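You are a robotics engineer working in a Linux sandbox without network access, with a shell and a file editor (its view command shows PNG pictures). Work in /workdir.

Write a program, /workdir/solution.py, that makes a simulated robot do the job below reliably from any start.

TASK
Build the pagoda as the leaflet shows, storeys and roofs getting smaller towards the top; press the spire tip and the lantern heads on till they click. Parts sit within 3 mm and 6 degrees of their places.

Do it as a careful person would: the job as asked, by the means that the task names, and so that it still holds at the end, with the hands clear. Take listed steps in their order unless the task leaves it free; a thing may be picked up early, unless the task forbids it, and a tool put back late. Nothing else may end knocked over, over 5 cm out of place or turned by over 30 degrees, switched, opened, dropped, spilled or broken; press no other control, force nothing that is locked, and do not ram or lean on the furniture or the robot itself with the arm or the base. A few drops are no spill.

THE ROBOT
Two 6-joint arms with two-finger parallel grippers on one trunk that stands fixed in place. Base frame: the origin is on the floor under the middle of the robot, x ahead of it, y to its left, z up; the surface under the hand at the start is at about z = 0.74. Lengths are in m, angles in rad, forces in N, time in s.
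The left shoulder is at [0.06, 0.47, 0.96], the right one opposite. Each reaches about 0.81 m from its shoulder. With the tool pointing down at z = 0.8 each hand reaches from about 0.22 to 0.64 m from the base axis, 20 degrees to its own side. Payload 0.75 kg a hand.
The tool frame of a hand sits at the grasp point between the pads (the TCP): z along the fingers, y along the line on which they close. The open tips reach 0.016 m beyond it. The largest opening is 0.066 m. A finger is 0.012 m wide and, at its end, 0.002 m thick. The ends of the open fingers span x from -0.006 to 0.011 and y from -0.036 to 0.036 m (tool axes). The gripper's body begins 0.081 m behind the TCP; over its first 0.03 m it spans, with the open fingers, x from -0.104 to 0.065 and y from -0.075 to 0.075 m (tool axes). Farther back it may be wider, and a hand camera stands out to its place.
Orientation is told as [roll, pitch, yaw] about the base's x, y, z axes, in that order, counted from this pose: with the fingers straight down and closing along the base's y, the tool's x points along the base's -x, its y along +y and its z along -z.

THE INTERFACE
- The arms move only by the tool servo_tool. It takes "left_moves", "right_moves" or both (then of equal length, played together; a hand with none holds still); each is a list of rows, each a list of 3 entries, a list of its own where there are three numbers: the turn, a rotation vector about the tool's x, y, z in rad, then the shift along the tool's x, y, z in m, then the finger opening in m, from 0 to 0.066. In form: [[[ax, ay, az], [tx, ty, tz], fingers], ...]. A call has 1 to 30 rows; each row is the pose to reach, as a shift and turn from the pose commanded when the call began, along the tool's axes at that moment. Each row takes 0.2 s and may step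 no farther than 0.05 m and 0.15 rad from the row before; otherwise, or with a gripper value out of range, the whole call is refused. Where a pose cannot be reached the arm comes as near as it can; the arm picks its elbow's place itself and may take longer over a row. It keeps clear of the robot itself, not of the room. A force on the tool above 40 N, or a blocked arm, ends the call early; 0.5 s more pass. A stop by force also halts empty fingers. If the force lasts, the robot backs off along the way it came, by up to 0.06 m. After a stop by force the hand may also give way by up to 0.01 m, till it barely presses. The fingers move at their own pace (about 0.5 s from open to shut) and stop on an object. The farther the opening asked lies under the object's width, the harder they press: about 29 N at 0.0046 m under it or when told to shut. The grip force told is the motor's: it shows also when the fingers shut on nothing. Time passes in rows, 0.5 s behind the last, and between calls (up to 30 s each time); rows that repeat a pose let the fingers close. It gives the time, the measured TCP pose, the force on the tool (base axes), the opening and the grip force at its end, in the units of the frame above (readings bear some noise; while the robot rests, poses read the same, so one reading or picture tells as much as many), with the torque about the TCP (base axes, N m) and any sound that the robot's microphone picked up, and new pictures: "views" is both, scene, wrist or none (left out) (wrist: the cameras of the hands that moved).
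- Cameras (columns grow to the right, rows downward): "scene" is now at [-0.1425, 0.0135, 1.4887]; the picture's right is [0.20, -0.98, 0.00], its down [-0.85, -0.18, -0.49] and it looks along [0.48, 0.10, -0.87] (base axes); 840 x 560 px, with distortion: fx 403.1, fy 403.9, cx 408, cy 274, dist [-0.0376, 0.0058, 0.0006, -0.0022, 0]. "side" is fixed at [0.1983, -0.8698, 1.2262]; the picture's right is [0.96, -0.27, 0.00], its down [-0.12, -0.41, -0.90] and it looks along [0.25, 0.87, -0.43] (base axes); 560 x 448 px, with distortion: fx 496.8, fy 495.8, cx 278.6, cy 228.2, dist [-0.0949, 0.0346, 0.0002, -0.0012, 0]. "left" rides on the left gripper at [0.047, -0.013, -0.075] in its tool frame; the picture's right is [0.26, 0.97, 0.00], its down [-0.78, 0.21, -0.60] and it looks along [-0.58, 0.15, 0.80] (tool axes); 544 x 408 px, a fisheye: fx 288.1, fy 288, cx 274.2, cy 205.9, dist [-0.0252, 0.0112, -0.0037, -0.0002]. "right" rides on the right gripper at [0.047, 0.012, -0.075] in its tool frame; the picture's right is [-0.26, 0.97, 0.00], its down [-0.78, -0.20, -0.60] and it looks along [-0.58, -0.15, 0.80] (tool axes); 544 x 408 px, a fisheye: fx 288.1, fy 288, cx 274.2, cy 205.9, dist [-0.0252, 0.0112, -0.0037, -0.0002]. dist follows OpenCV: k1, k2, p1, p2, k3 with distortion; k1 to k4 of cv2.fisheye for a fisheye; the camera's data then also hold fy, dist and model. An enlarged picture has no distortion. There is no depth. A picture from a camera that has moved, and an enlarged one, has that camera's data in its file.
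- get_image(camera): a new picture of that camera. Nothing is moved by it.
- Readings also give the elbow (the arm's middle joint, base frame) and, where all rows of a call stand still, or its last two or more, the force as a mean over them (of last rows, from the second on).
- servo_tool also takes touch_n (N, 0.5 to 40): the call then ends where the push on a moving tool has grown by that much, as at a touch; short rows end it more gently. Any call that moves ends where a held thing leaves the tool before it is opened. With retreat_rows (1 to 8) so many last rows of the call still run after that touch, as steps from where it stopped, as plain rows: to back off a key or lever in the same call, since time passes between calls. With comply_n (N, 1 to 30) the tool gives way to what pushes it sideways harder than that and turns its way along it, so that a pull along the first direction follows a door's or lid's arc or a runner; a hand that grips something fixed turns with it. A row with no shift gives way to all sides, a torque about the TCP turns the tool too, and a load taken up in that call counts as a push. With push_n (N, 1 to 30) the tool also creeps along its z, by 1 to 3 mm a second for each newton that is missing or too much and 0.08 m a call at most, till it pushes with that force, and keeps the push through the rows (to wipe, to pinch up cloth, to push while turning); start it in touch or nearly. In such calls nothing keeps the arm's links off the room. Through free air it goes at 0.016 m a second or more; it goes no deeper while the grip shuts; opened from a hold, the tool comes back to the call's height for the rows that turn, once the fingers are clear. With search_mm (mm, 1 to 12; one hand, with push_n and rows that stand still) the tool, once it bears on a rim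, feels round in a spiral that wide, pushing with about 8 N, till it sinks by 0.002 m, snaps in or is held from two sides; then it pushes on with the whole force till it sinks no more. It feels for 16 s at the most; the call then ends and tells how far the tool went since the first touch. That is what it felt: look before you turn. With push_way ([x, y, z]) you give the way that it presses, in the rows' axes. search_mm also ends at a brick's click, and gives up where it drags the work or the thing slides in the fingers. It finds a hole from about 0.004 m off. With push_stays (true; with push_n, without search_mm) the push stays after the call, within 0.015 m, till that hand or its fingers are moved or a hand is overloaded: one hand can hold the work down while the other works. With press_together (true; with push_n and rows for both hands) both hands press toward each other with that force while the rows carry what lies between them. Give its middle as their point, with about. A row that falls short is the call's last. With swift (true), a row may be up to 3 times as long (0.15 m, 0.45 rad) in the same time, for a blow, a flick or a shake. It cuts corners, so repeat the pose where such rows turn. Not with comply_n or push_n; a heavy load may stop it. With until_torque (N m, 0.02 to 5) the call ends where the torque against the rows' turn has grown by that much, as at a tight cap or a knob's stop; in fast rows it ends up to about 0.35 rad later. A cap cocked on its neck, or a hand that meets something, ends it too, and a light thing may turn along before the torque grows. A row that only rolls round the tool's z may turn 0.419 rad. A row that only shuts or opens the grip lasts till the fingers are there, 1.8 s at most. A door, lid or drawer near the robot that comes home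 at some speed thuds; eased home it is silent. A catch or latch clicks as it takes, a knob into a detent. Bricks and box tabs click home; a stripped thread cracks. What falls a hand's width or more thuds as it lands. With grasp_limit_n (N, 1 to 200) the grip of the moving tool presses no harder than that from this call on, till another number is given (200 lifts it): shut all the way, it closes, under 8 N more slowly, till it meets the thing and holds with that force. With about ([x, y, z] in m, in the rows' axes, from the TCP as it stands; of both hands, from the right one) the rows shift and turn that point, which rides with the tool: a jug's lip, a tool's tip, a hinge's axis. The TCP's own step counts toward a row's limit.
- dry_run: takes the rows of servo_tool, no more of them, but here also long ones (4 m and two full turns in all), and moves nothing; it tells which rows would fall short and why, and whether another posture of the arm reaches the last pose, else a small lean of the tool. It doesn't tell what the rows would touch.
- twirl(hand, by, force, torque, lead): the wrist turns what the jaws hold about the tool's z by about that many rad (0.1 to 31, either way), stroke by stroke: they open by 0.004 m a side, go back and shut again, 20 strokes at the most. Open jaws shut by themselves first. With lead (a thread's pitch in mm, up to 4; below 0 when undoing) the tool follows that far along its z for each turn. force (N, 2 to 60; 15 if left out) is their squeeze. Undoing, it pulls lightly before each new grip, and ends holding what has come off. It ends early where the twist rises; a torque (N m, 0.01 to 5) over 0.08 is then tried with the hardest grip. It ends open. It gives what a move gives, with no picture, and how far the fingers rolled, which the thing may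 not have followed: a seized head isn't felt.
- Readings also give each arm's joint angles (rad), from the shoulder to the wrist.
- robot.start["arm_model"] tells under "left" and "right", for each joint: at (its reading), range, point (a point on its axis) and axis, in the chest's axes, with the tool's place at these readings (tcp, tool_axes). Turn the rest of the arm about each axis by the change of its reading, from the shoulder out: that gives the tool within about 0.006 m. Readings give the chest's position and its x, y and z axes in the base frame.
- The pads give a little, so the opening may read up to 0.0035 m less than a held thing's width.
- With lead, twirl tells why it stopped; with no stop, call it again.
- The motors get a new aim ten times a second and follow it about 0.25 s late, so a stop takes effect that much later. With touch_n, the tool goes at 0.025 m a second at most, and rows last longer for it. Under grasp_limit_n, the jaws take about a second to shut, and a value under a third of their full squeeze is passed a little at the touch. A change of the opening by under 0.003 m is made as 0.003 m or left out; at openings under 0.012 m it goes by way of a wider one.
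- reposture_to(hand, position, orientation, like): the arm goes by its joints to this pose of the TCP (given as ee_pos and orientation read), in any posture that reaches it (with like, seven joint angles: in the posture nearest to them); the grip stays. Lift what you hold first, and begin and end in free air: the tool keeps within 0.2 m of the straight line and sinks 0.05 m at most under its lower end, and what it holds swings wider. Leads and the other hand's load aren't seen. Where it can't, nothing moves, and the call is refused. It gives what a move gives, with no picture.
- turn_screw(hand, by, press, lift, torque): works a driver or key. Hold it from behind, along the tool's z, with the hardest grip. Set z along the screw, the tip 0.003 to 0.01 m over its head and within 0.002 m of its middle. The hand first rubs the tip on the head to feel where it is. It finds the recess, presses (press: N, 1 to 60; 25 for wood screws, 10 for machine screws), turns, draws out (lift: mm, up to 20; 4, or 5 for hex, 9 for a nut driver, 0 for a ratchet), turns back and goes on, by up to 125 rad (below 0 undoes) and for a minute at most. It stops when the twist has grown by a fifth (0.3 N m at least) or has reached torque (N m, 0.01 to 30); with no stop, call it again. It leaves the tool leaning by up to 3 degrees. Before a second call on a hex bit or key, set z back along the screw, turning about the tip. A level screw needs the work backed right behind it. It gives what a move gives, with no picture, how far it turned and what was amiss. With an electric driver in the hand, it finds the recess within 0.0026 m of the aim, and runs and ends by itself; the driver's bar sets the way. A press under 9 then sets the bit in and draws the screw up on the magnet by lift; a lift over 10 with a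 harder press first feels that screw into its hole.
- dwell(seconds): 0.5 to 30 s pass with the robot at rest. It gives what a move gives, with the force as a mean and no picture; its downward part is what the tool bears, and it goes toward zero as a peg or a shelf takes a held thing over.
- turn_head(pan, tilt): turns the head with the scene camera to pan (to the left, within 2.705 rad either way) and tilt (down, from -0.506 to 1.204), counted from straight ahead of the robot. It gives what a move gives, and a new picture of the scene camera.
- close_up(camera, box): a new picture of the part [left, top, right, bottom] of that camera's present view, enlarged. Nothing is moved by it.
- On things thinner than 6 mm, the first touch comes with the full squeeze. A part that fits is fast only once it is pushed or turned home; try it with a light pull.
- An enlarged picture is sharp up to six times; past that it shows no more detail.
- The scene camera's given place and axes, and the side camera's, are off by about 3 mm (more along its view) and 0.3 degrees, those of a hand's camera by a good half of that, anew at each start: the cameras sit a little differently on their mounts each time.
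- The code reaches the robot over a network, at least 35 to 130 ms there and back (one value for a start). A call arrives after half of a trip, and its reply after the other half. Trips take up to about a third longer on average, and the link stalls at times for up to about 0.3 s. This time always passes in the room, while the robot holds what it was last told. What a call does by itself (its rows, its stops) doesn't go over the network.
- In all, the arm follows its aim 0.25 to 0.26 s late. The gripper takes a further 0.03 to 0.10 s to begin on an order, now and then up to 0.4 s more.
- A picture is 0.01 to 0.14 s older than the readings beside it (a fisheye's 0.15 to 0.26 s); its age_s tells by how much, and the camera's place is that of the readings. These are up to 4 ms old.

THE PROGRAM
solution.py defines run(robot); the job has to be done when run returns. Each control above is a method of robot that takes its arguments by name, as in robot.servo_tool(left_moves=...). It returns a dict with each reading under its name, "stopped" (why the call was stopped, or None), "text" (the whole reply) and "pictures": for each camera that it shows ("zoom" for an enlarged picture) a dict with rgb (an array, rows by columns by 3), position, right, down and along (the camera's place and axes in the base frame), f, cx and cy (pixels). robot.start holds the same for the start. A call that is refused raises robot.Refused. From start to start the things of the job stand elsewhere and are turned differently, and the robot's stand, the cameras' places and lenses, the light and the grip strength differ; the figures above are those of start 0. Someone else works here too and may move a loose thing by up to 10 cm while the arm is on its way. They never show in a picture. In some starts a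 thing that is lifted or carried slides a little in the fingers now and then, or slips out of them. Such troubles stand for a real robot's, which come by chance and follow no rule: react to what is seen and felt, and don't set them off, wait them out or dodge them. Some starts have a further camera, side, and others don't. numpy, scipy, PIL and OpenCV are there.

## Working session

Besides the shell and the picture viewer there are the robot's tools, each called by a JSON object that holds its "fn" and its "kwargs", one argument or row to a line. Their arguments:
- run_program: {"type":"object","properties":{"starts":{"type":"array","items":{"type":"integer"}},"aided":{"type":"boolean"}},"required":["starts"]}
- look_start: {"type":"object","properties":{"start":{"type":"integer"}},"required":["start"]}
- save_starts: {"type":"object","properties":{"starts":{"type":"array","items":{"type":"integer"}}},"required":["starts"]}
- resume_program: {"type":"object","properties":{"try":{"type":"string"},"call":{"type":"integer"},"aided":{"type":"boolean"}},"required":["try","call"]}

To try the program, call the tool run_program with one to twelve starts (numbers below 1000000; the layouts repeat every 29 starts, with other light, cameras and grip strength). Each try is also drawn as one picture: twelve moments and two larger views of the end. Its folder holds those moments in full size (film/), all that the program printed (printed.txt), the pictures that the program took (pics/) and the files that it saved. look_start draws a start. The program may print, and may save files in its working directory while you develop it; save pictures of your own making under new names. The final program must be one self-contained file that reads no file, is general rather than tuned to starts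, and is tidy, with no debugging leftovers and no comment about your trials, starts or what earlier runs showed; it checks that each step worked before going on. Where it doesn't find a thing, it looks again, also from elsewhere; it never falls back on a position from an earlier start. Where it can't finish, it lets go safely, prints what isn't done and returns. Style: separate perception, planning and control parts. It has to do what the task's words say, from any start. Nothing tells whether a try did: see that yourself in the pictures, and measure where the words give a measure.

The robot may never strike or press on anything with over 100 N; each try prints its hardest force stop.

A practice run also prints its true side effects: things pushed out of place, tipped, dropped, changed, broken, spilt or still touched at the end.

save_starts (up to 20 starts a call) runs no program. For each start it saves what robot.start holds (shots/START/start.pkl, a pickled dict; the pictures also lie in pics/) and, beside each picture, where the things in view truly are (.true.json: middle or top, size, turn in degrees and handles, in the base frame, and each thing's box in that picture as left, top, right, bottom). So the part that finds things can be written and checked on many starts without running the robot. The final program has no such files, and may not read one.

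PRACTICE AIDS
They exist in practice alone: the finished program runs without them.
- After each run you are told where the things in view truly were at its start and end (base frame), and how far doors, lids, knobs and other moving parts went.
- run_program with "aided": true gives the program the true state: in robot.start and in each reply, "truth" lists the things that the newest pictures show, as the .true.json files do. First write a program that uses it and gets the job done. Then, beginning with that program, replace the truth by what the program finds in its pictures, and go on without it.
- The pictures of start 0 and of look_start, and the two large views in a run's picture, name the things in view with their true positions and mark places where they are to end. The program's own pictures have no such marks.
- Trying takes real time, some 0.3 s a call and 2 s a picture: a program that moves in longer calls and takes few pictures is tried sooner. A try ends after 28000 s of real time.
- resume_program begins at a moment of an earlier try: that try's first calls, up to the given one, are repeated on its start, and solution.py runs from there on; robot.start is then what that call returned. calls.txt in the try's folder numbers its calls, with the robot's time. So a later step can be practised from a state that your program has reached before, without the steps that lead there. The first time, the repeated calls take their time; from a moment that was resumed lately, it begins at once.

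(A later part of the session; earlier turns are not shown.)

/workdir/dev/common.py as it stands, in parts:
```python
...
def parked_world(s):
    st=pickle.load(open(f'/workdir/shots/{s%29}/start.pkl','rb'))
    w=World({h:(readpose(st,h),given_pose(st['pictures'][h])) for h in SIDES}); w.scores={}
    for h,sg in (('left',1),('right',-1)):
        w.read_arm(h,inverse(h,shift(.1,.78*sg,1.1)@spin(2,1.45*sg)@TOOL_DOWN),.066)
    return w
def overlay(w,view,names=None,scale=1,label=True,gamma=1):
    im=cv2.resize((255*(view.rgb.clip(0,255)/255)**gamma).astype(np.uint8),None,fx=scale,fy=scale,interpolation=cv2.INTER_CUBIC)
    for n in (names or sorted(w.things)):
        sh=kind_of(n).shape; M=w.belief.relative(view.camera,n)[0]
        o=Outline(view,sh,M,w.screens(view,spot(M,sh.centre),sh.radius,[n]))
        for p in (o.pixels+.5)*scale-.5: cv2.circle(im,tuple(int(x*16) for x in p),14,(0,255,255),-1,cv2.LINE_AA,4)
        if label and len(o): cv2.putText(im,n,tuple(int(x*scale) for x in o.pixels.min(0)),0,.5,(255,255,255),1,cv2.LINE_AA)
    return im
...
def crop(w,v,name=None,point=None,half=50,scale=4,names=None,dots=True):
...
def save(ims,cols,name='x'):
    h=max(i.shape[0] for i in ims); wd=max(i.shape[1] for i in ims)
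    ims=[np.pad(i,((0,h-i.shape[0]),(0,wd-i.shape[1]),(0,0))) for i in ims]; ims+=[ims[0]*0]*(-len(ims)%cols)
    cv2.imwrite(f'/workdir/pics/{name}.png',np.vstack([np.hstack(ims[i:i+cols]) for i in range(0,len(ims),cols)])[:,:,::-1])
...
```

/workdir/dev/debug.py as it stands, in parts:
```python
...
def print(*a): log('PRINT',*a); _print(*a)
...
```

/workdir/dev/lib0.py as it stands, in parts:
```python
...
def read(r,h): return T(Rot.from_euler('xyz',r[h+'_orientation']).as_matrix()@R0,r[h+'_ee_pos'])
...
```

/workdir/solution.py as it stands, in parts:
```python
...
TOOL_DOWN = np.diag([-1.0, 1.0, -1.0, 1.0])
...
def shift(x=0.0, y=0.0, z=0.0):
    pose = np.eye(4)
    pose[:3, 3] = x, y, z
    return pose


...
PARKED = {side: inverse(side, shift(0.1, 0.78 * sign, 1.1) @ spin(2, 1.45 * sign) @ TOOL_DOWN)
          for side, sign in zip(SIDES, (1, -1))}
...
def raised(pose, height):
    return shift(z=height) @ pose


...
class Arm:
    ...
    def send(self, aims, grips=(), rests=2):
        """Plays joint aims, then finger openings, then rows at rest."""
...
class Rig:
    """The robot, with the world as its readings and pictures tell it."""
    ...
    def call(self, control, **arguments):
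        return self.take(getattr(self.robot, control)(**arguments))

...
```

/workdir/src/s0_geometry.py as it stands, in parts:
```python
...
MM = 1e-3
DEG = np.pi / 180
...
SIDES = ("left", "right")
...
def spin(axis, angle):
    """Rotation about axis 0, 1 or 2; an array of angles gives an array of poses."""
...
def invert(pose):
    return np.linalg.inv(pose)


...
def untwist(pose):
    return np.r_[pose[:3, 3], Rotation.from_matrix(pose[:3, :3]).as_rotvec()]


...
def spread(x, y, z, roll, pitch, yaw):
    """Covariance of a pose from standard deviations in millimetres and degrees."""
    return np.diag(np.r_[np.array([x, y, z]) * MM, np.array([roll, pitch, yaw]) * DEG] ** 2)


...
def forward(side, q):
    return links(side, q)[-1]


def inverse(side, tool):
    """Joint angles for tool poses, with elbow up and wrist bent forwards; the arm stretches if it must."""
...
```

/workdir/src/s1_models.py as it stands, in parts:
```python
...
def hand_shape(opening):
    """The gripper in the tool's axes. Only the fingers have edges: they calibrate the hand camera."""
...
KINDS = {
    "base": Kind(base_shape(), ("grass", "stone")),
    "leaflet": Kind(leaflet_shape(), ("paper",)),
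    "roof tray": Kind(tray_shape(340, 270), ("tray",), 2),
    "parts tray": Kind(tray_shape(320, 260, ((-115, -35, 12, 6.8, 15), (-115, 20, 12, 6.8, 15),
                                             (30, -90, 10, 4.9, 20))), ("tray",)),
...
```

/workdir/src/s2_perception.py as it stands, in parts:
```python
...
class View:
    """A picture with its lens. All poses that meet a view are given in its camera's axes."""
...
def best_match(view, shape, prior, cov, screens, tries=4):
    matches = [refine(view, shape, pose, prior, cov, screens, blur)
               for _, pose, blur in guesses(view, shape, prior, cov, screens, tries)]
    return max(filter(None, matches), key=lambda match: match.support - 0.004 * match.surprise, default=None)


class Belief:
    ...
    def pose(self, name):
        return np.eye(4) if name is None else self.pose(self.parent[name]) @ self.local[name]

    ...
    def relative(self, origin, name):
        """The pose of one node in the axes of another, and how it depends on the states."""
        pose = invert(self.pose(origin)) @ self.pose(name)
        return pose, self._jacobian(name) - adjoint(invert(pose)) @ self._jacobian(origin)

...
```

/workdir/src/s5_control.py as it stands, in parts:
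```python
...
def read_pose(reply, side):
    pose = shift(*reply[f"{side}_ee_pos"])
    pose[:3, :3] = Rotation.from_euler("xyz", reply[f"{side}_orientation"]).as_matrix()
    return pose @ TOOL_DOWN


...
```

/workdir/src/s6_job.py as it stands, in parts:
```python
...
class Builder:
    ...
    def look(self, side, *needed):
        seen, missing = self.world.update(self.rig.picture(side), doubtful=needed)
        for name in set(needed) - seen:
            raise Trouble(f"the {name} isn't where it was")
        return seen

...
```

```bash
cd /workdir; cat > dev/c5.py <<'E'
import pickle,numpy as np,sys
exec(open('dev/common.py').read())
q0,rec=pickle.load(open(sys.argv[1]+'/rec.pkl','rb'))
f=lambda v:' '.join(f'{x*1e3:6.1f}' for x in v)
for tag,a,r in rec:
    T=read_pose(r,'left'); q=inverse('left',T)
    A=forward('left',a); Rz=spin(2,-q0[0])[:3,:3]
    print(f'{tag:7s}','q-A',f(q-a),'| e',f(np.r_[Rz@(T-A)[:3,3],Rz@untwist(T@invert(A))[3:]]),'| F',np.round(Rz@r.get('left_mean force',r['left_ft_force']),1),r['time'])
E
python dev/c5.py runs/012_start24
```

```text
same    q-A    6.5   -7.8  -10.4   -2.1    2.2    4.2 | e    3.1    2.7    6.6   -1.9  -16.0    3.0 | F [0.9 0.9 2.8] 4.2
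same    q-A    5.8  -12.5   -5.8   -5.4    0.3    9.6 | e    2.4    1.7    7.5   -4.9  -18.0   -2.0 | F [1.2 0.3 2.3] 6.1
same    q-A    5.2   -5.8  -12.6   -4.2    4.4    5.7 | e    3.2    1.7    6.3   -3.9  -14.0    1.0 | F [-0.   0.9  2.2] 7.9
same    q-A    3.2   -9.3   -5.5   -3.2   -1.2    8.4 | e    2.4    0.9    5.9   -3.0  -16.0   -4.0 | F [1.4 0.7 2.4] 9.7
same    q-A    1.9  -10.8   -5.2   -3.2    1.9    7.0 | e    1.8    0.3    6.5   -3.0  -14.0   -4.0 | F [1.4 0.7 2.6] 11.5
same    q-A    6.1  -12.1   -6.5   -5.4    2.6   12.0 | e    2.1    1.8    7.5   -5.0  -16.0   -4.0 | F [1.  0.7 2.1] 13.4
zero    q-A    6.1  -12.1   -6.5   -5.4    2.6   12.0 | e    2.1    1.8    7.5   -5.0  -16.0   -4.0 | F [0.5 0.8 2.5] 14.6
zero    q-A    6.1  -10.8   -8.6   -5.4    5.5   11.9 | e    2.1    1.8    7.5   -5.0  -14.0   -4.0 | F [0.4 0.7 2.3] 15.8
zero    q-A    6.1  -10.8   -8.6   -5.4    5.5   11.9 | e    2.1    1.8    7.5   -5.0  -14.0   -4.0 | F [0.4 0.3 2.5] 17.1
zero    q-A    6.1  -10.8   -8.6   -5.4    5.5   11.9 | e    2.1    1.8    7.5   -5.0  -14.0   -4.0 | F [0.5 0.6 2.4] 18.3
zero    q-A    6.1  -10.8   -8.6   -5.4    5.5   11.9 | e    2.1    1.8    7.5   -5.0  -14.0   -4.0 | F [0.5 0.7 2.6] 19.5
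zero    q-A    6.1  -10.8   -8.6   -5.4    5.5   11.9 | e    2.1    1.8    7.5   -5.0  -14.0   -4.0 | F [0.5 0.7 2.3] 20.7
zero    q-A    6.1  -10.8   -8.6   -5.4    5.5   11.9 | e    2.1    1.8    7.5   -5.0  -14.0   -4.0 | F [0.3 0.7 2.4] 21.9
zero    q-A    6.1  -10.8   -8.6   -5.4    5.5   11.9 | e    2.1    1.8    7.5   -5.0  -14.0   -4.0 | F [0.5 0.7 2.4] 23.2
tiny    q-A    6.1  -10.8   -8.6   -5.4    5.5   11.9 | e    2.1    1.8    7.5   -5.0  -14.0   -4.0 | F [0.3 0.6 2.5] 24.4
tiny    q-A    6.1  -10.8   -8.6   -5.4    5.5   11.9 | e    2.1    1.8    7.5   -5.0  -14.0   -4.0 | F [0.6 0.6 2.3] 25.6
tiny    q-A    6.1  -10.8   -8.6   -5.4    5.5   11.9 | e    2.1    1.8    7.5   -5.0  -14.0   -4.0 | F [0.3 1.  2.5] 26.8
tiny    q-A    6.1  -10.8   -8.6   -5.4    5.5   11.9 | e    2.1    1.8    7.5   -5.0  -14.0   -4.0 | F [0.6 0.5 2.6] 28.1
tiny    q-A    6.1  -10.8   -8.6   -5.4    5.5   11.9 | e    2.1    1.8    7.5   -5.0  -14.0   -4.0 | F [0.5 0.7 2.2] 29.3
tiny    q-A    6.1  -10.8   -8.6   -5.4    5.5   11.9 | e    2.1    1.8    7.5   -5.0  -14.0   -4.0 | F [0.4 0.7 2.2] 30.5
tiny    q-A    6.1  -10.8   -8.6   -5.4    5.5   11.9 | e    2.1    1.8    7.5   -5.0  -14.0   -4.0 | F [0.4 0.6 2.3] 31.7
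tiny    q-A    6.1  -10.8   -8.6   -5.4    5.5   11.9 | e    2.1    1.8    7.5   -5.0  -14.0   -4.0 | F [0.6 0.7 2.4] 33.0
small   q-A    6.1  -10.8   -8.6   -5.4    5.5    8.9 | e    2.1    1.8    7.5   -5.0  -14.0   -1.0 | F [0.3 0.7 2.3] 34.2
small   q-A    6.0  -11.9   -5.4   -5.4    1.3    5.7 | e    2.0    1.8    7.1   -5.0  -16.0    2.0 | F [1.5 0.8 2.2] 35.4
small   q-A    6.1   -8.5   -7.8   -5.4    4.4    2.9 | e    2.0    1.9    6.2   -5.0  -12.0    5.0 | F [-0.7  0.2  2.1] 36.6
small   q-A    5.9   -6.8   -7.4   -2.2    4.3   -1.4 | e    1.8    2.4    5.3   -2.0  -10.0    8.1 | F [0.1 0.5 1.5] 37.9
small   q-A    5.7   -7.1   -7.0   -2.2    4.1   -3.6 | e    1.7    2.3    5.3   -2.0  -10.0   10.1 | F [-1.   0.4  1.5] 39.1
small   q-A    5.7   -7.1   -7.0   -2.2    4.1   -6.6 | e    1.7    2.3    5.3   -2.1  -10.0   13.1 | F [-0.8  0.2  2.2] 40.3
small   q-A    5.8   -6.7   -6.6   -7.7    1.4    2.3 | e    2.1    1.3    5.0   -7.2  -11.9    6.0 | F [ 2.  -0.1  2.2] 41.5
small   q-A    4.0   -5.6   -7.4   -5.5    3.0   -0.2 | e    1.9    0.9    4.7   -5.2   -9.9    6.1 | F [-1.2  0.2  1.4] 42.8
shift   q-A    4.2   -5.7   -6.8   -5.5    2.6    0.0 | e    1.9    0.9    4.6   -5.2   -9.9    6.1 | F [0.1 0.4 1.3] 44.0
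shift   q-A    4.2   -5.6   -6.7   -5.5    2.3    0.0 | e    1.9    0.9    4.5   -5.2   -9.9    6.1 | F [1.8 0.6 2. ] 45.2
shift   q-A    3.6   -5.0   -4.8   -5.4    2.9   -0.6 | e    1.2    0.7    3.7   -5.1   -6.9    6.1 | F [2.7 0.2 2. ] 46.4
shift   q-A    3.6   -5.4   -3.8   -5.4    2.3   -0.6 | e    1.0    0.7    3.6   -5.1   -6.9    6.1 | F [-1.1  0.1  0.8] 47.6
shift   q-A    3.6   -5.3   -3.7   -5.4    2.0   -0.6 | e    1.0    0.7    3.5   -5.1   -6.9    6.1 | F [-1.9 -0.   0.4] 48.9
long    q-A    2.9   -5.6  -10.9   -3.2    4.5    5.0 | e    2.7    0.8    5.7   -2.9  -12.0   -1.0 | F [-0.6  0.3  1.7] 53.1
long    q-A    4.2  -13.4   -0.1   -3.1   -0.5    2.3 | e    0.9    1.4    6.3   -2.9  -14.0    3.0 | F [1.1 0.6 2.7] 57.3
long    q-A    8.3   -9.2    2.1   -5.4  -11.0    9.3 | e    2.1    2.9    3.7   -4.9  -18.0    1.0 | F [0.9 0.7 2.4] 61.5
slow    q-A    5.9  -10.3   -7.4   -0.1    3.7   10.0 | e    2.1    2.8    6.9    0.0  -14.0   -4.0 | F [1.6 0.6 2.8] 64.6
slow    q-A    4.9   -6.0   -7.3   -1.1   -0.6    9.3 | e    2.7    2.1    4.9   -1.0  -14.0   -4.0 | F [0.1 0.8 1.8] 67.6
slow    q-A    5.2  -13.9   -0.6   -2.1   -1.4    5.9 | e    1.3    2.0    6.7   -1.9  -16.0   -0.0 | F [0.5 0.6 2.1] 70.6
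slow    q-A    8.4   -9.9   -6.3   -4.4    2.2   13.9 | e    2.0    3.1    6.4   -4.0  -14.0   -4.0 | F [1.5 0.3 2.6] 73.7
slow    q-A    6.2   -4.3  -10.9   -5.4    3.2   10.0 | e    2.9    1.9    5.1   -5.0  -12.0   -2.0 | F [0.3 0.3 2.3] 76.7
touch   q-A    3.2   -6.5  -13.9   -6.4    6.4    6.4 | e    3.3    0.3    7.0   -5.9  -14.0   -1.0 | F [1.3 0.3 2.3] 80.3
touch   q-A    4.0  -12.6   -4.7   -7.4    5.2    3.5 | e    1.1    0.5    7.2   -6.9  -12.0    3.0 | F [0.9 0.2 2.5] 84.0
touch   q-A    6.0   -7.7   -8.5   -2.1    7.2    7.8 | e    1.6    2.4    6.0   -2.0   -9.0   -1.0 | F [-1.   0.1  1.5] 87.7
touch   q-A   10.3  -22.7    8.1   -3.3   -3.4   11.5 | e   -0.5    4.2    8.3   -2.9  -18.0   -0.0 | F [1.  0.5 2.1] 91.3
touch   q-A   11.0  -10.9   -3.5   -3.3   -0.6   14.2 | e    1.8    4.5    6.1   -2.9  -15.0   -2.0 | F [1.1 0.6 2.4] 95.0
comply  q-A   10.4   -9.6   -4.9   -3.2    0.5    8.5 | e    1.9    4.3    5.9   -2.9  -14.0    3.0 | F [1.3 0.6 2.3] 96.8
comply  q-A   10.7   -6.4  -11.7   -4.4    8.2   18.1 | e    2.2    4.2    6.3   -4.0  -10.0   -6.0 | F [1.2 0.3 2.5] 98.7
comply  q-A   10.6   -7.9   -8.8   -5.4    1.8   14.5 | e    2.7    3.9    6.2   -4.9  -15.0   -2.0 | F [1.3 0.8 2.3] 100.5
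comply  q-A   11.1   -9.1   -7.1   -4.4    2.3   14.6 | e    2.2    4.4    6.3   -3.9  -14.0   -2.0 | F [1.4 0.8 2.4] 102.3
comply  q-A   11.0   -7.0   -9.5   -3.3    4.6   16.1 | e    2.3    4.5    6.0   -3.0  -12.0   -4.0 | F [ 1.3 -0.   2.5] 104.1
out     q-A    3.2   22.3    4.9   -7.5   -0.6    4.3 | e   -2.2    0.0  -11.9   -7.7   26.5    1.0 | F [-0.5 -0.1 -3. ] 105.2
repo    q-A    5.1    8.4   -1.1    0.1    4.7    9.0 | e   -1.1    2.4   -3.6   -0.0   12.0   -4.0 | F [1.7 0.9 2.1] 106.0
out     q-A   -5.8   35.1    8.7   -0.6    4.9   -6.7 | e   -4.9   -2.9  -18.9   -1.4   48.5    1.2 | F [-1.  -0.4 -4. ] 107.1
repo    q-A    6.2    5.1    2.0    2.1    2.0    4.5 | e   -1.3    3.3   -2.9    1.9    9.0    1.0 | F [1.2 0.7 2. ] 107.9
out     q-A   -7.6   26.6   20.8   -2.7    5.2   -6.9 | e   -8.1   -4.2  -18.4   -3.4   52.5    0.2 | F [-0.3  0.5 -3.5] 109.0
repo    q-A    5.2    5.4    2.7    2.1    1.8    3.4 | e   -1.5    2.8   -3.3    1.9   10.0    1.0 | F [1.1 0.2 1. ] 109.8
out     q-A   -9.4   31.3   15.2    0.4    1.1   -9.6 | e   -5.9   -4.4  -19.0   -0.4   47.5    0.2 | F [-0.8 -0.9 -3.1] 110.9
repo    q-A    4.9    3.4    5.7    4.3   -2.1    2.4 | e   -1.5    3.1   -3.2    4.0    7.0    1.0 | F [ 0.8 -0.   2.1] 111.7
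out     q-A   -6.2   33.1   16.2    0.5    1.3   -6.5 | e   -6.3   -2.9  -20.1   -0.4   50.5    0.2 | F [-1.1 -0.4 -3.5] 112.8
repo    q-A    5.6    5.3    1.1    2.1    2.6    3.9 | e   -1.2    3.0   -2.8    1.9    9.0    1.0 | F [0.7 0.4 2.3] 113.6
out     q-A   -7.4   41.1    2.0   -4.7    9.6   -4.0 | e   -4.2   -4.4  -19.8   -5.3   52.5   -1.9 | F [-0.4 -0.7 -2.8] 114.7
repo    q-A    5.0    5.3    2.9    3.2   -1.2    6.9 | e   -1.0    2.9   -3.3    3.0    7.0   -3.0 | F [1.  1.1 2.4] 115.5
```

```bash
cd /workdir
cat > dev/x2.py <<'E'
import pickle,time
def run(robot):
    rig=Rig(robot); rec=[]
    for side,M0 in (('left',shift(.40,.15,.84)@spin(2,-.75)@TOOL_DOWN),('right',shift(.345,.084,.82)@spin(2,1.3)@spin(1,-.45)@TOOL_DOWN)):
        arm=rig.arms[side]; q0=inverse(side,M0); print(q0)
        arm.send([inverse(side,raised(M0,.15)),inverse(side,raised(M0,.03))])
        def go(tag,q):
            M=forward(side,q); s=np.array([-1,1,1,-1,1,-1] if side=='left' else [1]*6); t=time.time()
            try: r=rig.call('reposture_to',hand=side,position=M[:3,3].tolist(),orientation=Rotation.from_matrix((M@TOOL_DOWN)[:3,:3]).as_euler('xyz').tolist(),like=np.insert(q*s,2,0).tolist())
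            except robot.Refused as e: print(tag,'refused',e); return
            arm.aim=q; r.pop('pictures',0); r.pop('truth',0); r['dt']=time.time()-t; rec.append((side,tag,q,r))
        k=np.array([1,2,-1,1,-1,1])*1e-3
        for x in [0,4,8,10,11,12,13,14,10,6,4,2,0,-2,-4,-6,-8,-9,-10,-11,-12,-8,-4,-2,0,2,4,6,8]: go('h',q0+k*x)
        arm.send([inverse(side,raised(M0,.15)),PARKED[side]])
    print(rec[3][3]['text'][:300])
    pickle.dump(rec,open('rec.pkl','wb'))
E
cat src/s[0-5]_*.py dev/x2.py > solution.py
cat > dev/c6.py <<'E'
import pickle,numpy as np,sys
exec(open('dev/common.py').read())
rec=pickle.load(open(sys.argv[1]+'/rec.pkl','rb'))
f=lambda v:' '.join(f'{x*1e3:6.1f}' for x in v)
q0={}
for side,tag,a,r in rec:
    T=read_pose(r,side); q=inverse(side,T); z=q0.setdefault(side,a)
    j=np.array(r[side+'_joint angles'])[[0,1,3,4,5,6]]*([-1,1,1,-1,1,-1] if side=='left' else 1)
    A=forward(side,z); Rz=spin(2,-z[0])[:3,:3]
    print(side[0],f((a-z)[:1]),'q',f(q-z),'| j',f(j-z),'| T',f(Rz@(T-A)[:3,3]),r['time'],round(r['dt'],1))
E
```

```text
(no output)
```

{"fn": "run_program", "kwargs": {
  "starts": [24],
  "aided": true
}}

```text
start 24: the program ran to its end; ended at 77 s after 65 calls; force stops 0; side effects: none; picture: runs/013_start24/film.png
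truly, at the start (base frame, m): pagoda base middle [0.405, 0.164, 0.76], turned -83.0 degrees; stone stairs middle [0.28, 0.0, 0.761], turned -90.0 degrees; first storey middle [0.5, -0.17, 0.758], turned -90.0 degrees; first roof middle [0.516, 0.334, 0.762], turned -176.0 degrees; second storey middle [0.425, 0.0, 0.758], turned -90.0 degrees; second roof middle [0.379, 0.358, 0.762], turned -92.0 degrees; third storey middle [0.425, -0.085, 0.758], turned -90.0 degrees; third roof middle [0.558, 0.5, 0.762], turned 9.0 degrees; fourth storey middle [0.491, -0.018, 0.758], turned 56.0 degrees; fourth roof middle [0.308, 0.51, 0.762], turned -92.0 degrees; fifth storey middle [0.599, -0.12, 0.752], turned -4.0 degrees; fifth roof middle [0.416, 0.592, 0.759], turned -119.0 degrees; spire middle [0.425, -0.175, 0.777], turned -90.0 degrees; spire ring middle [0.398, -0.258, 0.746], turned 136.0 degrees; spire ring middle [0.35, -0.055, 0.752], turned -90.0 degrees; spire ring middle [0.364, -0.106, 0.752], turned -5.0 degrees
truly, at the end (base frame, m): pagoda base middle [0.405, 0.164, 0.76], turned -83.0 degrees; stone stairs middle [0.28, 0.0, 0.761], turned -90.0 degrees; first storey middle [0.5, -0.17, 0.758], turned -90.0 degrees; first roof middle [0.516, 0.334, 0.762], turned -176.0 degrees; second storey middle [0.425, 0.0, 0.758], turned -90.0 degrees; second roof middle [0.379, 0.358, 0.762], turned -92.0 degrees; third storey middle [0.425, -0.085, 0.758], turned -90.0 degrees; third roof middle [0.558, 0.5, 0.762], turned 9.0 degrees; fourth storey middle [0.491, -0.018, 0.758], turned 56.0 degrees; fourth roof middle [0.308, 0.51, 0.762], turned -92.0 degrees; fifth storey middle [0.599, -0.12, 0.752], turned -4.0 degrees; fifth roof middle [0.416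, 0.592, 0.759], turned -119.0 degrees; spire middle [0.425, -0.175, 0.777], turned -90.0 degrees; spire ring middle [0.398, -0.258, 0.746], turned 136.0 degrees; spire ring middle [0.35, -0.055, 0.752], turned -90.0 degrees; spire ring middle [0.364, -0.106, 0.752], turned -5.0 degrees
[-0.7551044   0.53868776  1.54432222  0.          1.05858267 -0.0051044 ]
[ 1.06291012  0.83262657  1.14125487  0.15301708  0.73456819 -0.32819586]
time: 6.6
left_ee_pos: [0.4005, 0.1548, 0.8254]
left_orientation: [0.007, 0.023, -0.754]
left_ft_force: [-3.5, 2.3, 0.3]
left_moment: [0.03, 0.08, 0.03]
left_grip_width: 0.066
left_grip_force: 0.0
left_joint angles: [0.75, 0.571, 0.0, 1.545, -0.007, 1.051, -0.002]
left_elbow: [0.215, 0.3249, 1.1801]
```

```bash
cd /workdir; python dev/c6.py runs/013_start24
```

```text
l    0.0 q   -5.2    4.5    3.1   -4.7   -0.6   -0.9 | j   -5.9    6.3    0.7   -5.0    0.4    0.1 | T   -1.5   -3.2   -2.9 4.1 0.5
l    4.0 q   -1.7   15.3    5.4    2.2   -3.6   -0.8 | j   -1.9   18.3    1.7    2.0   -0.6    0.1 | T   -3.1   -0.4   -8.5 5.0 0.5
l    8.0 q    4.5   24.1    5.4    2.3   -3.5    3.3 | j    5.1   26.3    1.7    3.0   -0.6    5.1 | T   -4.2    2.5  -12.6 5.8 0.5
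l   10.0 q    5.2   29.6    3.1    8.2   -9.7    5.1 | j    5.1   32.3    0.7    7.0   -7.6    7.1 | T   -2.9    3.8  -14.6 6.6 0.8
l   11.0 q    5.8   29.9    3.0    8.2  -11.9    7.6 | j    5.1   32.3    0.7    9.0   -9.6    7.1 | T   -2.5    4.1  -14.7 7.4 0.5
l   12.0 q    6.4   34.1   -0.1    8.3  -10.1    8.2 | j    6.1   35.3   -1.3    9.0   -7.6    8.1 | T   -2.3    4.4  -15.9 8.3 0.5
l   13.0 q    7.9   35.6   -0.4    8.3   -9.3    9.7 | j    8.1   37.3   -1.3    9.0   -7.6    8.1 | T   -2.6    5.1  -16.5 9.1 0.5
l   14.0 q    8.9   35.6    0.3    8.3  -11.0    9.8 | j    8.1   37.3   -1.3    9.0   -9.6   10.1 | T   -2.5    5.6  -16.7 9.9 0.5
l   10.0 q    8.9   35.8    0.0    8.4   -9.9   10.8 | j    8.1   37.3   -1.3    9.0   -7.6   10.1 | T   -2.7    5.6  -16.7 10.8 0.5
l    6.0 q    9.0   34.8    0.7    8.3   -7.6    8.9 | j    8.1   37.3   -1.3    9.0   -6.6    8.1 | T   -3.2    5.6  -16.4 11.6 0.5
l    4.0 q    9.0   35.1    0.2    8.3   -3.4    8.9 | j    8.1   37.3   -1.3    9.0   -2.6    8.1 | T   -3.9    5.6  -16.4 12.4 0.8
l    2.0 q    6.6   35.6   -0.2    8.2   -3.4    6.6 | j    6.1   37.3   -1.3    9.0   -2.6    7.1 | T   -3.8    4.5  -16.5 13.3 0.5
l    0.0 q    4.4   32.6    2.6    5.8   -2.1    3.6 | j    5.1   35.3    0.7    7.0   -0.6    5.1 | T   -4.6    3.0  -15.8 14.1 0.5
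l   -2.0 q    2.4   28.4    3.9    5.7   -3.3    1.6 | j    3.1   30.3    0.7    5.0   -0.6    3.1 | T   -4.3    2.1  -14.2 14.9 0.5
l   -4.0 q   -0.4   23.1    6.9    5.6   -1.0   -1.2 | j   -0.9   25.3    3.7    5.0    0.4    0.1 | T   -5.1    0.8  -12.5 15.7 0.5
l   -6.0 q   -0.7   20.1   10.5   -8.4    0.4   -1.6 | j   -0.9   21.3    8.7   -7.0    2.4    0.1 | T   -6.3   -1.8  -12.0 16.6 0.5
l   -8.0 q   -1.6   14.3   12.4   -8.5    2.2   -4.4 | j   -1.9   16.3   10.7   -9.0    4.4   -3.9 | T   -6.6   -2.2   -9.8 17.4 0.5
l   -9.0 q   -2.0   12.3   12.6   -8.5    5.1   -5.9 | j   -1.9   14.3   10.7   -9.0    4.4   -4.9 | T   -6.9   -2.4   -8.9 18.2 0.8
l  -10.0 q   -2.5   11.7   12.8   -8.5    5.4   -5.3 | j   -1.9   13.3   10.7   -9.0    4.4   -4.9 | T   -7.0   -2.6   -8.7 19.0 0.5
l  -11.0 q   -3.5    9.5   14.1   -8.5    6.3   -6.4 | j   -3.9   11.3   12.7   -9.0    6.4   -6.9 | T   -7.4   -3.1   -8.0 19.8 0.5
l  -12.0 q   -7.1    5.2   18.8   -8.7    5.9   -9.9 | j   -7.9    7.3   15.7   -9.0    7.4   -8.9 | T   -8.4   -4.8   -7.2 20.7 0.6
l   -8.0 q   -7.1    6.5   16.9   -8.7    8.5   -8.9 | j   -7.9    7.3   15.7   -9.0    7.4   -8.9 | T   -8.4   -4.8   -7.3 21.5 0.6
l   -4.0 q   -7.1    5.7   17.4   -8.5    2.8   -6.9 | j   -7.9    7.3   15.7   -9.0    4.4   -6.9 | T   -7.4   -4.7   -7.1 22.3 0.6
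l   -2.0 q   -7.3    6.1   17.8   -2.6   -2.9   -7.0 | j   -7.9    7.3   15.7   -3.0   -0.6   -6.9 | T   -6.4   -3.8   -7.4 23.1 0.5
l    0.0 q   -6.1    8.1   14.2   -2.7    5.7   -5.8 | j   -5.9    9.3   12.7   -2.0    6.4   -4.9 | T   -7.1   -3.3   -7.4 24.0 0.8
l    2.0 q   -1.7   13.5   12.3   -2.6    4.2   -1.4 | j   -1.9   14.3   10.7   -2.0    4.4   -1.9 | T   -6.8   -1.2   -9.4 24.8 0.5
l    4.0 q   -2.1   13.6   11.5    4.4   -2.1   -4.2 | j   -1.9   14.3   10.7    3.0   -2.6   -1.9 | T   -5.3   -0.2   -9.3 25.6 0.5
l    6.0 q    0.1   17.4   13.6    4.4   -7.0   -3.1 | j   -0.9   20.3   10.7    3.0   -4.6   -1.9 | T   -5.6    0.8  -11.6 26.5 0.5
l    8.0 q    3.1   22.9   10.4    4.5   -7.2   -0.2 | j    3.1   25.3    8.7    3.0   -6.6    0.1 | T   -5.1    2.2  -13.3 27.3 0.5
r    0.0 q   -4.0    7.6    6.6   -9.0   -1.8    8.0 | j   -3.9   10.4    3.7   -8.0    0.4    7.2 | T   -2.7   -3.7   -7.1 41.1 0.9
r    4.0 q   -1.7   17.3    6.4    3.9   -3.5    0.5 | j   -1.9   19.4    3.7    4.0   -3.6    2.2 | T   -3.8   -0.6  -12.7 41.9 0.5
r    8.0 q    2.8   23.9    6.4    7.4   -7.4    3.0 | j    2.1   26.4    3.7    8.0   -4.6    2.2 | T   -4.1    2.5  -16.4 42.7 0.6
r   10.0 q    5.2   29.9    6.7   10.9   -7.9    5.7 | j    5.1   31.4    3.7    9.0   -4.6    5.2 | T   -5.1    4.5  -20.1 43.5 0.6
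r   11.0 q    5.4   29.7    7.1   10.9   -8.1    5.8 | j    5.1   31.4    3.7    9.0   -4.6    7.2 | T   -5.2    4.6  -20.1 44.4 0.5
r   12.0 q    7.1   33.5    4.4    7.7   -7.9    9.6 | j    7.1   36.4   -0.3    9.0   -4.6    9.2 | T   -5.1    5.2  -21.6 45.2 0.5
r   13.0 q    8.3   36.3    1.6    7.8   -5.8   12.6 | j    9.1   38.4   -0.3    8.0   -6.6   10.2 | T   -5.1    6.0  -22.5 46.0 0.8
r   14.0 q    9.4   36.9    2.9    8.4   -9.8   12.9 | j    9.1   38.4   -0.3    8.0   -8.6   12.2 | T   -4.9    6.7  -23.0 46.9 0.5
r   10.0 q    9.5   36.6    3.2    8.3   -9.8   13.1 | j    9.1   38.4   -0.3    8.0   -8.6   12.2 | T   -4.9    6.8  -22.9 47.7 0.5
r    6.0 q    9.6   36.7    3.1   10.0   -4.0   10.2 | j    9.1   38.4   -0.3    9.0   -3.6    9.2 | T   -5.9    7.1  -23.3 48.5 0.6
r    4.0 q    9.6   37.1    5.1    5.5   -7.4    9.6 | j    9.1   38.4    3.7    4.0   -6.6   10.2 | T   -6.0    6.5  -24.1 49.4 0.5
r    2.0 q    6.7   36.7    6.3    7.3   -7.8    5.5 | j    7.1   38.4    3.7    4.0   -6.6    9.2 | T   -6.2    4.9  -24.2 50.2 0.5
r    0.0 q    6.7   36.8    7.2   -0.4   -3.1    9.5 | j    7.1   38.4    5.7    1.0   -3.6    9.2 | T   -7.4    4.0  -25.1 51.0 0.6
r   -2.0 q    3.5   33.7    8.5   -0.8   -3.4    6.9 | j    3.1   34.4    6.7    1.0   -1.6    5.2 | T   -7.2    2.0  -23.6 51.8 0.8
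r   -4.0 q    1.4   32.2    8.1   -3.9    7.4    4.9 | j    2.1   33.4    6.7   -5.0    7.4    5.2 | T   -8.8    0.5  -23.4 52.6 0.5
r   -6.0 q   -1.6   29.9    9.6   -2.4    8.5    1.1 | j   -1.9   31.4    6.7   -5.0   10.4    3.2 | T   -9.0   -1.1  -22.6 53.5 0.5
r   -8.0 q   -2.3   24.8   12.7   -5.7    3.6   -0.6 | j   -1.9   26.4    8.7   -5.0    7.4   -1.8 | T   -8.2   -2.1  -20.2 54.3 0.5
r   -9.0 q   -2.9   20.7   14.9   -9.6   16.2   -2.7 | j   -3.9   22.4   12.7  -12.0   17.4   -1.8 | T  -10.6   -2.7  -19.5 55.1 0.6
r  -10.0 q   -3.5   20.3   13.9  -10.6   17.4   -5.1 | j   -3.9   20.4   12.7  -12.0   17.4   -3.8 | T  -10.5   -3.2  -19.0 56.0 0.5
r  -11.0 q   -4.2   19.3   15.6  -12.9   16.2   -4.1 | j   -4.9   20.4   12.7  -12.0   17.4   -4.8 | T  -10.6   -4.0  -18.9 56.8 0.5
r  -12.0 q   -6.6   17.5   16.8  -11.7   17.0   -7.1 | j   -6.9   20.4   12.7  -12.0   19.4   -6.8 | T  -10.8   -5.2  -18.3 57.6 0.8
r   -8.0 q   -6.6   18.4   14.5  -13.3   15.0   -5.9 | j   -6.9   19.4   12.7  -13.0   15.4   -6.8 | T   -9.9   -5.5  -17.9 58.4 0.6
r   -4.0 q   -7.6   18.6   14.0   -8.8    4.7   -5.4 | j   -6.9   20.4   12.7  -12.0    5.4   -3.8 | T   -7.8   -5.7  -17.0 59.3 0.6
r   -2.0 q   -6.8   18.5   14.4   -9.9    6.3   -2.2 | j   -6.9   20.4   12.7  -10.0    7.4   -3.8 | T   -8.2   -5.4  -17.2 60.1 0.5
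r    0.0 q   -3.9   17.9   15.7   -9.3    3.5   -1.8 | j   -3.9   20.4   12.7  -10.0    7.4   -3.8 | T   -8.1   -3.6  -17.1 60.9 0.5
r    2.0 q   -0.5   18.5   13.6   -9.5    1.9    0.7 | j    0.1   20.4   12.7  -10.0    3.4    0.2 | T   -7.3   -1.5  -16.6 61.7 0.5
r    4.0 q   -0.3   18.8   11.6    0.2    1.5    1.2 | j    0.1   20.4    8.7    1.0    2.4    0.2 | T   -6.6   -0.1  -15.9 62.6 0.5
r    6.0 q    0.3   24.0    7.2    1.4    1.0    0.7 | j    0.1   26.4    3.7    1.0    2.4    0.2 | T   -5.9    0.4  -17.5 63.4 0.7
r    8.0 q    1.8   27.1    5.3    9.2    1.5    0.7 | j    2.1   27.4    3.7    9.0    2.4    0.2 | T   -5.9    2.3  -18.6 64.2 0.5
```

```bash
cd /workdir; cat dev/common.py; grep -n look runs/011_start24/log.txt | sed -n 26,37p | cut -c1-200; ls runs/011_start24/state*
```

```text
import pickle,sys,time,glob,os
for f in sorted(glob.glob('/workdir/src/s[0-9]_*.py')): exec(compile(open(f).read(),f,'exec'))
np.set_printoptions(precision=3,suppress=True,linewidth=180)
def readpose(r,h):
    M=shift(*r[h+'_ee_pos']); M[:3,:3]=Rotation.from_euler('xyz',r[h+'_orientation']).as_matrix(); return M@TOOL_DOWN
def parked_world(s):
    st=pickle.load(open(f'/workdir/shots/{s%29}/start.pkl','rb'))
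    w=World({h:(readpose(st,h),given_pose(st['pictures'][h])) for h in SIDES}); w.scores={}
    for h,sg in (('left',1),('right',-1)):
        w.read_arm(h,inverse(h,shift(.1,.78*sg,1.1)@spin(2,1.45*sg)@TOOL_DOWN),.066)
    return w
def overlay(w,view,names=None,scale=1,label=True,gamma=1):
    im=cv2.resize((255*(view.rgb.clip(0,255)/255)**gamma).astype(np.uint8),None,fx=scale,fy=scale,interpolation=cv2.INTER_CUBIC)
    for n in (names or sorted(w.things)):
        sh=kind_of(n).shape; M=w.belief.relative(view.camera,n)[0]
        o=Outline(view,sh,M,w.screens(view,spot(M,sh.centre),sh.radius,[n]))
        for p in (o.pixels+.5)*scale-.5: cv2.circle(im,tuple(int(x*16) for x in p),14,(0,255,255),-1,cv2.LINE_AA,4)
        if label and len(o): cv2.putText(im,n,tuple(int(x*scale) for x in o.pixels.min(0)),0,.5,(255,255,255),1,cv2.LINE_AA)
    return im
def load_survey(s):
    d=pickle.load(open(f'../runs/010_start{s}/survey.pkl','rb')); w=parked_world(s)
    w.belief.__dict__,w.things=pickle.load(open(f'w{s}.pkl','rb'))
    return d,w,View('scene',mosaic(d['tiles']))
def crop(w,v,name=None,point=None,half=50,scale=4,names=None,dots=True):
    p=v.pixels(spot(w.belief.relative(v.camera,name)[0],kind_of(name).shape.centre) if point is None else spot(invert(w.pose(v.camera)),np.array(point)))
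    x,y=(p-half).astype(int); A=np.array([[scale,0,-scale*x+(scale-1)/2],[0,scale,-scale*y+(scale-1)/2]],float)
    im=cv2.warpAffine(v.rgb.clip(0,255).astype(np.uint8),A,(2*half*scale,)*2,flags=cv2.INTER_CUBIC)
    for n in (names or ([name] if name else sorted(w.things))) if dots else ():
        sh=kind_of(n).shape; M=w.belief.relative(v.camera,n)[0]
        o=Outline(v,sh,M,w.screens(v,spot(M,sh.centre),sh.radius,[n]))
        for q in o.pixels@A[:,:2]+A[:,2]: cv2.circle(im,tuple(int(x*16) for x in q),20,(0,255,255),-1,cv2.LINE_AA,4)
    return im
def save(ims,cols,name='x'):
    h=max(i.shape[0] for i in ims); wd=max(i.shape[1] for i in ims)
    ims=[np.pad(i,((0,h-i.shape[0]),(0,wd-i.shape[1]),(0,0))) for i in ims]; ims+=[ims[0]*0]*(-len(ims)%cols)
    cv2.imwrite(f'/workdir/pics/{name}.png',np.vstack([np.hstack(ims[i:i+cols]) for i in range(0,len(ims),cols)])[:,:,::-1])
TN={'pagoda base':'base','stone stairs':'stairs','spire':'spire','spire ring':'ring'}
for i,o in enumerate('first second third fourth fifth'.split()): TN[o+' storey']=f'storey {i+1}'; TN[o+' roof']=f'roof {i+1}'
def errors(w,truth):
    out={}
    for t in truth:
        n=TN.get(t['name'])
        if n is None: continue
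        c=[m for m in w.things if m==n or (n=='ring' and m.startswith('ring'))]
        if not c: continue
        e=[(spot(w.pose(m),kind_of(m).shape.centre)-t['centre'])*1e3 for m in c]; k=int(np.argmin(norm(e,axis=1))); M=w.pose(c[k]); f=kind_of(c[k]).folds
        out[c[k]]=np.r_[e[k],0 if f==ROUND else (np.degrees(np.arctan2(M[1,0],M[0,0]))-t['yaw']+180/f)%(360/f)-180/f]
    return out
64:[ 214   393]   look26 left f288 0.5s: base 0.75/162/2.1/s1, ring 2 0.68/117/0.9/s1, storey 2 0.84/104/0.3/s1, post 1 0.87/66/0.1/s0, post 2 0.69/66/1.6/s4, head 1 0.78/61/0.2/s1, roof tray 0.64/42/
65:[ 216   398]   look27 left f288 0.3s: base 0.83/119/0.1/s0, storey 2 0.87/81/0.0/s0, post 2 0.62/67/0.3/s1, head 1 0.78/61/0.1/s0, stairs 0.67/55/0.1/s0, roof tray 0.64/43/0.1/s0, ring 2 0.69/37/0.
66:[ 217   400]   look28 left f1484 0.1s: head 1 0.79/55/0.3/s3, base 0.47/14/0.1/s0  
70:[ 255   472]   look29 left f288 0.3s: base 0.87/122/0.3/s1, storey 2 0.87/79/0.1/s0, stairs 0.70/69/0.0/s0, post 2 0.56/67/0.2/s1, ring 2 0.55/65/0.1/s0, head 1 NO, parts tray 0.77/39/0.1/s0, roof 
73:[ 260   488]   look30 right f288 0.4s: parts tray 0.81/153/0.8/s1, storey 1 0.92/135/0.4/s1, ring 3 0.79/114/0.2/s0, ring 2 0.85/111/0.4/s1, ring 1 0.88/108/0.1/s0, tip 0.74/82/0.2/s0, head 2 0.68/
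74:[ 262   490]   look31 right f288 0.3s: parts tray 0.85/152/0.1/s2, storey 1 0.94/127/0.3/s2, ring 2 0.86/111/0.2/s1, ring 3 0.78/111/0.2/s1, tip 0.75/82/0.2/s0, ring 1 0.87/75/0.1/s0, head 2 0.67/6
76:[ 267   496]   look32 right f288 0.3s: parts tray 0.83/141/0.3/s1, ring 3 0.78/114/0.1/s0, ring 2 0.82/79/0.1/s0, ring 1 0.85/67/0.2/s1, head 2 0.58/62/0.1/s0, tip 0.80/47/0.1/s0, storey 1 0.79/30/
80:[ 278   521]   look33 right f288 0.5s: base 0.83/132/0.8/s1, ring 2 0.75/111/0.2/s0, ring 1 0.72/79/0.1/s0, post 2 0.76/66/0.1/s0, head 2 0.83/53/0.4/s1, stairs 0.76/29/0.2/s0, parts tray 0.88/17/0
81:[ 280   527]   look34 right f288 0.2s: base 0.72/127/0.3/s1, ring 2 0.78/103/0.1/s0, stairs 0.82/61/0.2/s1, head 2 0.83/54/0.2/s0, parts tray 0.83/20/0.1/s0  
82:[ 281   528]   look35 right f1490 0.1s: head 2 0.94/53/0.5/s3  
104:[ 430   794]   look36 scene f1526 0.6s: parts tray 0.89/490/0.3/s1, base 0.85/321/0.3/s2, roof tray 0.81/229/0.4/s8, roof 5 0.86/156/0.1/s0, storey 1 0.88/142/0.1/s0, roof 1 0.90/139/0.2/s2, roof 
107:[ 433   833]   look37 left f288 0.3s: base 0.77/173/2.2/s3, roof 2 0.91/115/0.8/s3, head 1 NO, post 1 NO, roof tray 0.86/24/0.1/s0 MISSING {'post 1', 'head 1'}
runs/011_start24/state107.pkl
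runs/011_start24/state11.pkl
runs/011_start24/state130.pkl
runs/011_start24/state150.pkl
runs/011_start24/state197.pkl
runs/011_start24/state212.pkl
runs/011_start24/state257.pkl
runs/011_start24/state27.pkl
runs/011_start24/state275.pkl
runs/011_start24/state430.pkl
runs/011_start24/state98.pkl
```

```bash
cd /workdir; cat >> dev/common.py <<'E'
def load_look(run,k,when='post'):
    d=pickle.load(open(glob.glob(f'/workdir/runs/{run}*')[0]+f'/look{k}.pkl','rb'))
    w=parked_world(0); w.belief.__dict__,w.things,w.table,op,w.last_seen_from=d[when]
    for h in SIDES: w.opening[h]=op[h]; w.hands[h]=hand_shape(op[h])
    v=View.__new__(View); v.__dict__=d['view']; v.rgb=cv2.imdecode(v.rgb,1).astype(np.float32); v.image=cv2.GaussianBlur(np.sqrt(v.rgb+10),(0,0),.7)
    return w,v,d
E
cat > dev/lk.py <<'E'
# lk.py run cols look[:name[:half[:dots]]] ...
exec(open('/workdir/dev/common.py').read())
ims=[]
for a in sys.argv[3:]:
    p=a.split(':'); w,v,d=load_look(sys.argv[1],int(p[0]))
    if len(p)>1 and p[1]:
        half=int(p[2]) if len(p)>2 else 68; im=crop(w,v,p[1].replace('_',' '),half=half,scale=max(1,round(272/half)),names=sorted(w.things),dots=len(p)<4)
    else: im=overlay(w,v,label=False,names=['base'] if len(p)>3 else None) if len(p)<4 else v.rgb.astype(np.uint8)
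    cv2.putText(im,p[0],(5,20),0,.7,(255,255,0),2); ims.append(im)
save(ims,int(sys.argv[2]))
E
python dev/lk.py 011 3 26:head_1 28::: 29:post_1:68:n 33:head_2 35::: 37:post_1:68:n
```

```text
(no output)
```

View /workdir/pics/x.png

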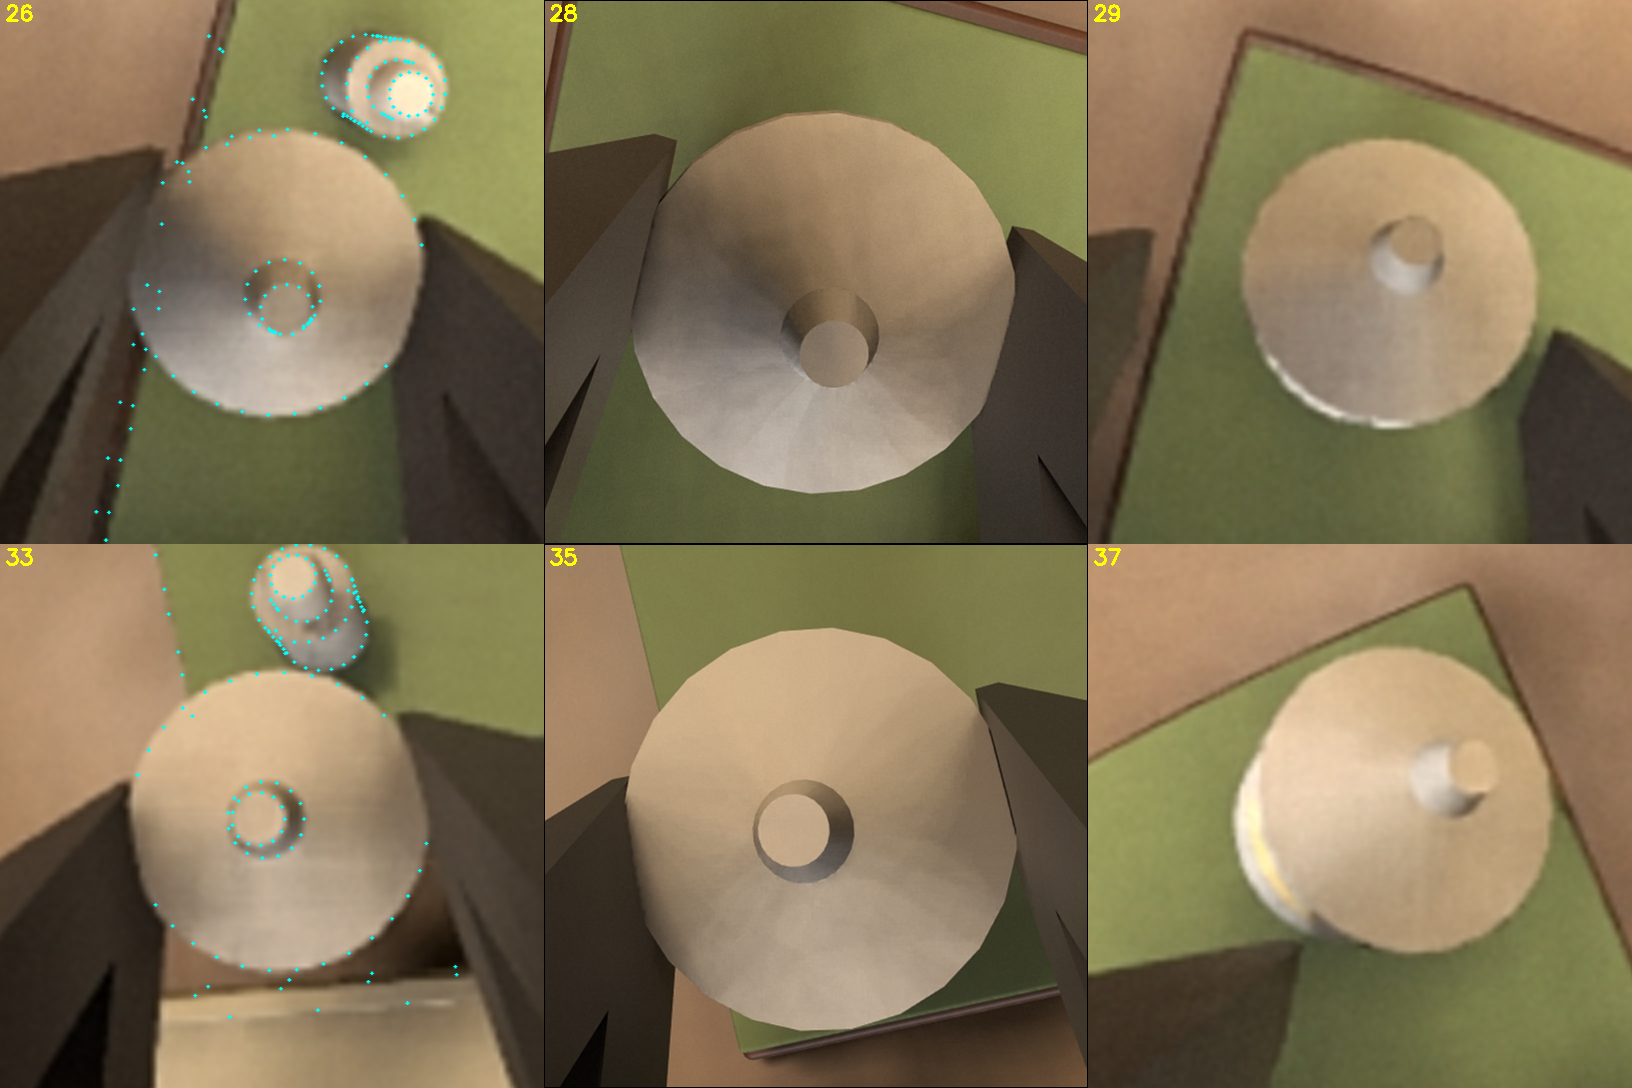

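```bash
cd /workdir; cat > dev/c7.py <<'E'
exec(open('/workdir/dev/common.py').read())
ims=[]
for k in (29,37):
    w,v,d=load_look('011',k)
    B=w.belief.relative(v.camera,'base')[0]; sh=KINDS['head'].shape
    for z in (34,38,42,46,50):
        P=B@shift(-62*MM,-68*MM,z*MM)
        m=best_match(v,sh,P,spread(1.5,1.5,3,4,4,1),[])
        if m: print(k,z,round(m.support,2),untwist(invert(B)@m.pose)*np.r_[[1e3]*3,[1/DEG]*3])
    print('post',untwist(invert(w.pose('base'))@w.pose('post 1'))*1e3, untwist(invert(w.pose('base'))@w.pose('post 2'))*1e3,untwist(invert(w.pose('base'))@w.pose('stairs'))*1e3)
E
python dev/c7.py; python - <<'E'
import cv2
im=cv2.imread('/workdir/runs/011_start24/film/11_610s.png'); print(im.shape)
E
ls runs/011_start24/pics | tail -30 | tr '\n' ' '; grep -c . runs/011_start24/calls.txt; grep -i -n "click\|sound\|heard" runs/011_start24/log.txt runs/011_start24/calls.txt | head
```

```text
29 34 0.59 [-64.693 -68.12   40.728  -0.087  -7.929  -0.066]
29 38 0.55 [-65.058 -68.252  40.964  -0.706  -6.082  -0.072]
29 42 0.57 [-64.819 -68.266  41.249  -0.667  -7.658  -0.018]
29 46 0.52 [-65.462 -68.205  41.405  -0.121  -4.278   0.005]
29 50 0.51 [-65.519 -68.258  41.63   -0.242  -4.141   0.006]
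post [ -62.101  -67.974    6.023    3.913   -1.937 -261.784] [  61.995  -67.965    6.294    1.169    1.239 1047.201] [ -0.142 -30.474   4.367   0.028   0.509  11.99 ]
37 34 0.53 [-64.794 -68.139  40.752   1.657  -9.725  -0.008]
37 38 0.53 [-64.779 -68.117  41.323   1.615  -9.776  -0.001]
37 42 0.52 [-64.809 -68.112  41.797   1.646  -9.68   -0.004]
37 46 0.5 [-64.002 -68.193  43.966   1.59  -11.487  -0.02 ]
37 50 0.49 [-63.931 -68.209  44.517   1.689 -11.638  -0.013]
post [ -62.105  -67.988    6.089    4.001   -1.881 -261.796] [  61.855  -67.991    6.305    1.771    1.047 1047.184] [ -0.124 -30.454   4.323   0.599   0.963  13.705]
(400, 640, 3)
250_zoom.json 250_zoom.png 290_left.json 290_left.png 296_right.json 296_right.png 298_right.json 298_right.png 303_right.json 303_right.png 315_right.json 315_right.png 317_right.json 317_right.png 318_zoom.json 318_zoom.png 468_zoom.json 468_zoom.png 469_zoom.json 469_zoom.png 470_zoom.json 470_zoom.png 471_zoom.json 471_zoom.png 472_zoom.json 472_zoom.png 473_zoom.json 473_zoom.png 477_left.json 477_left.png 433
```

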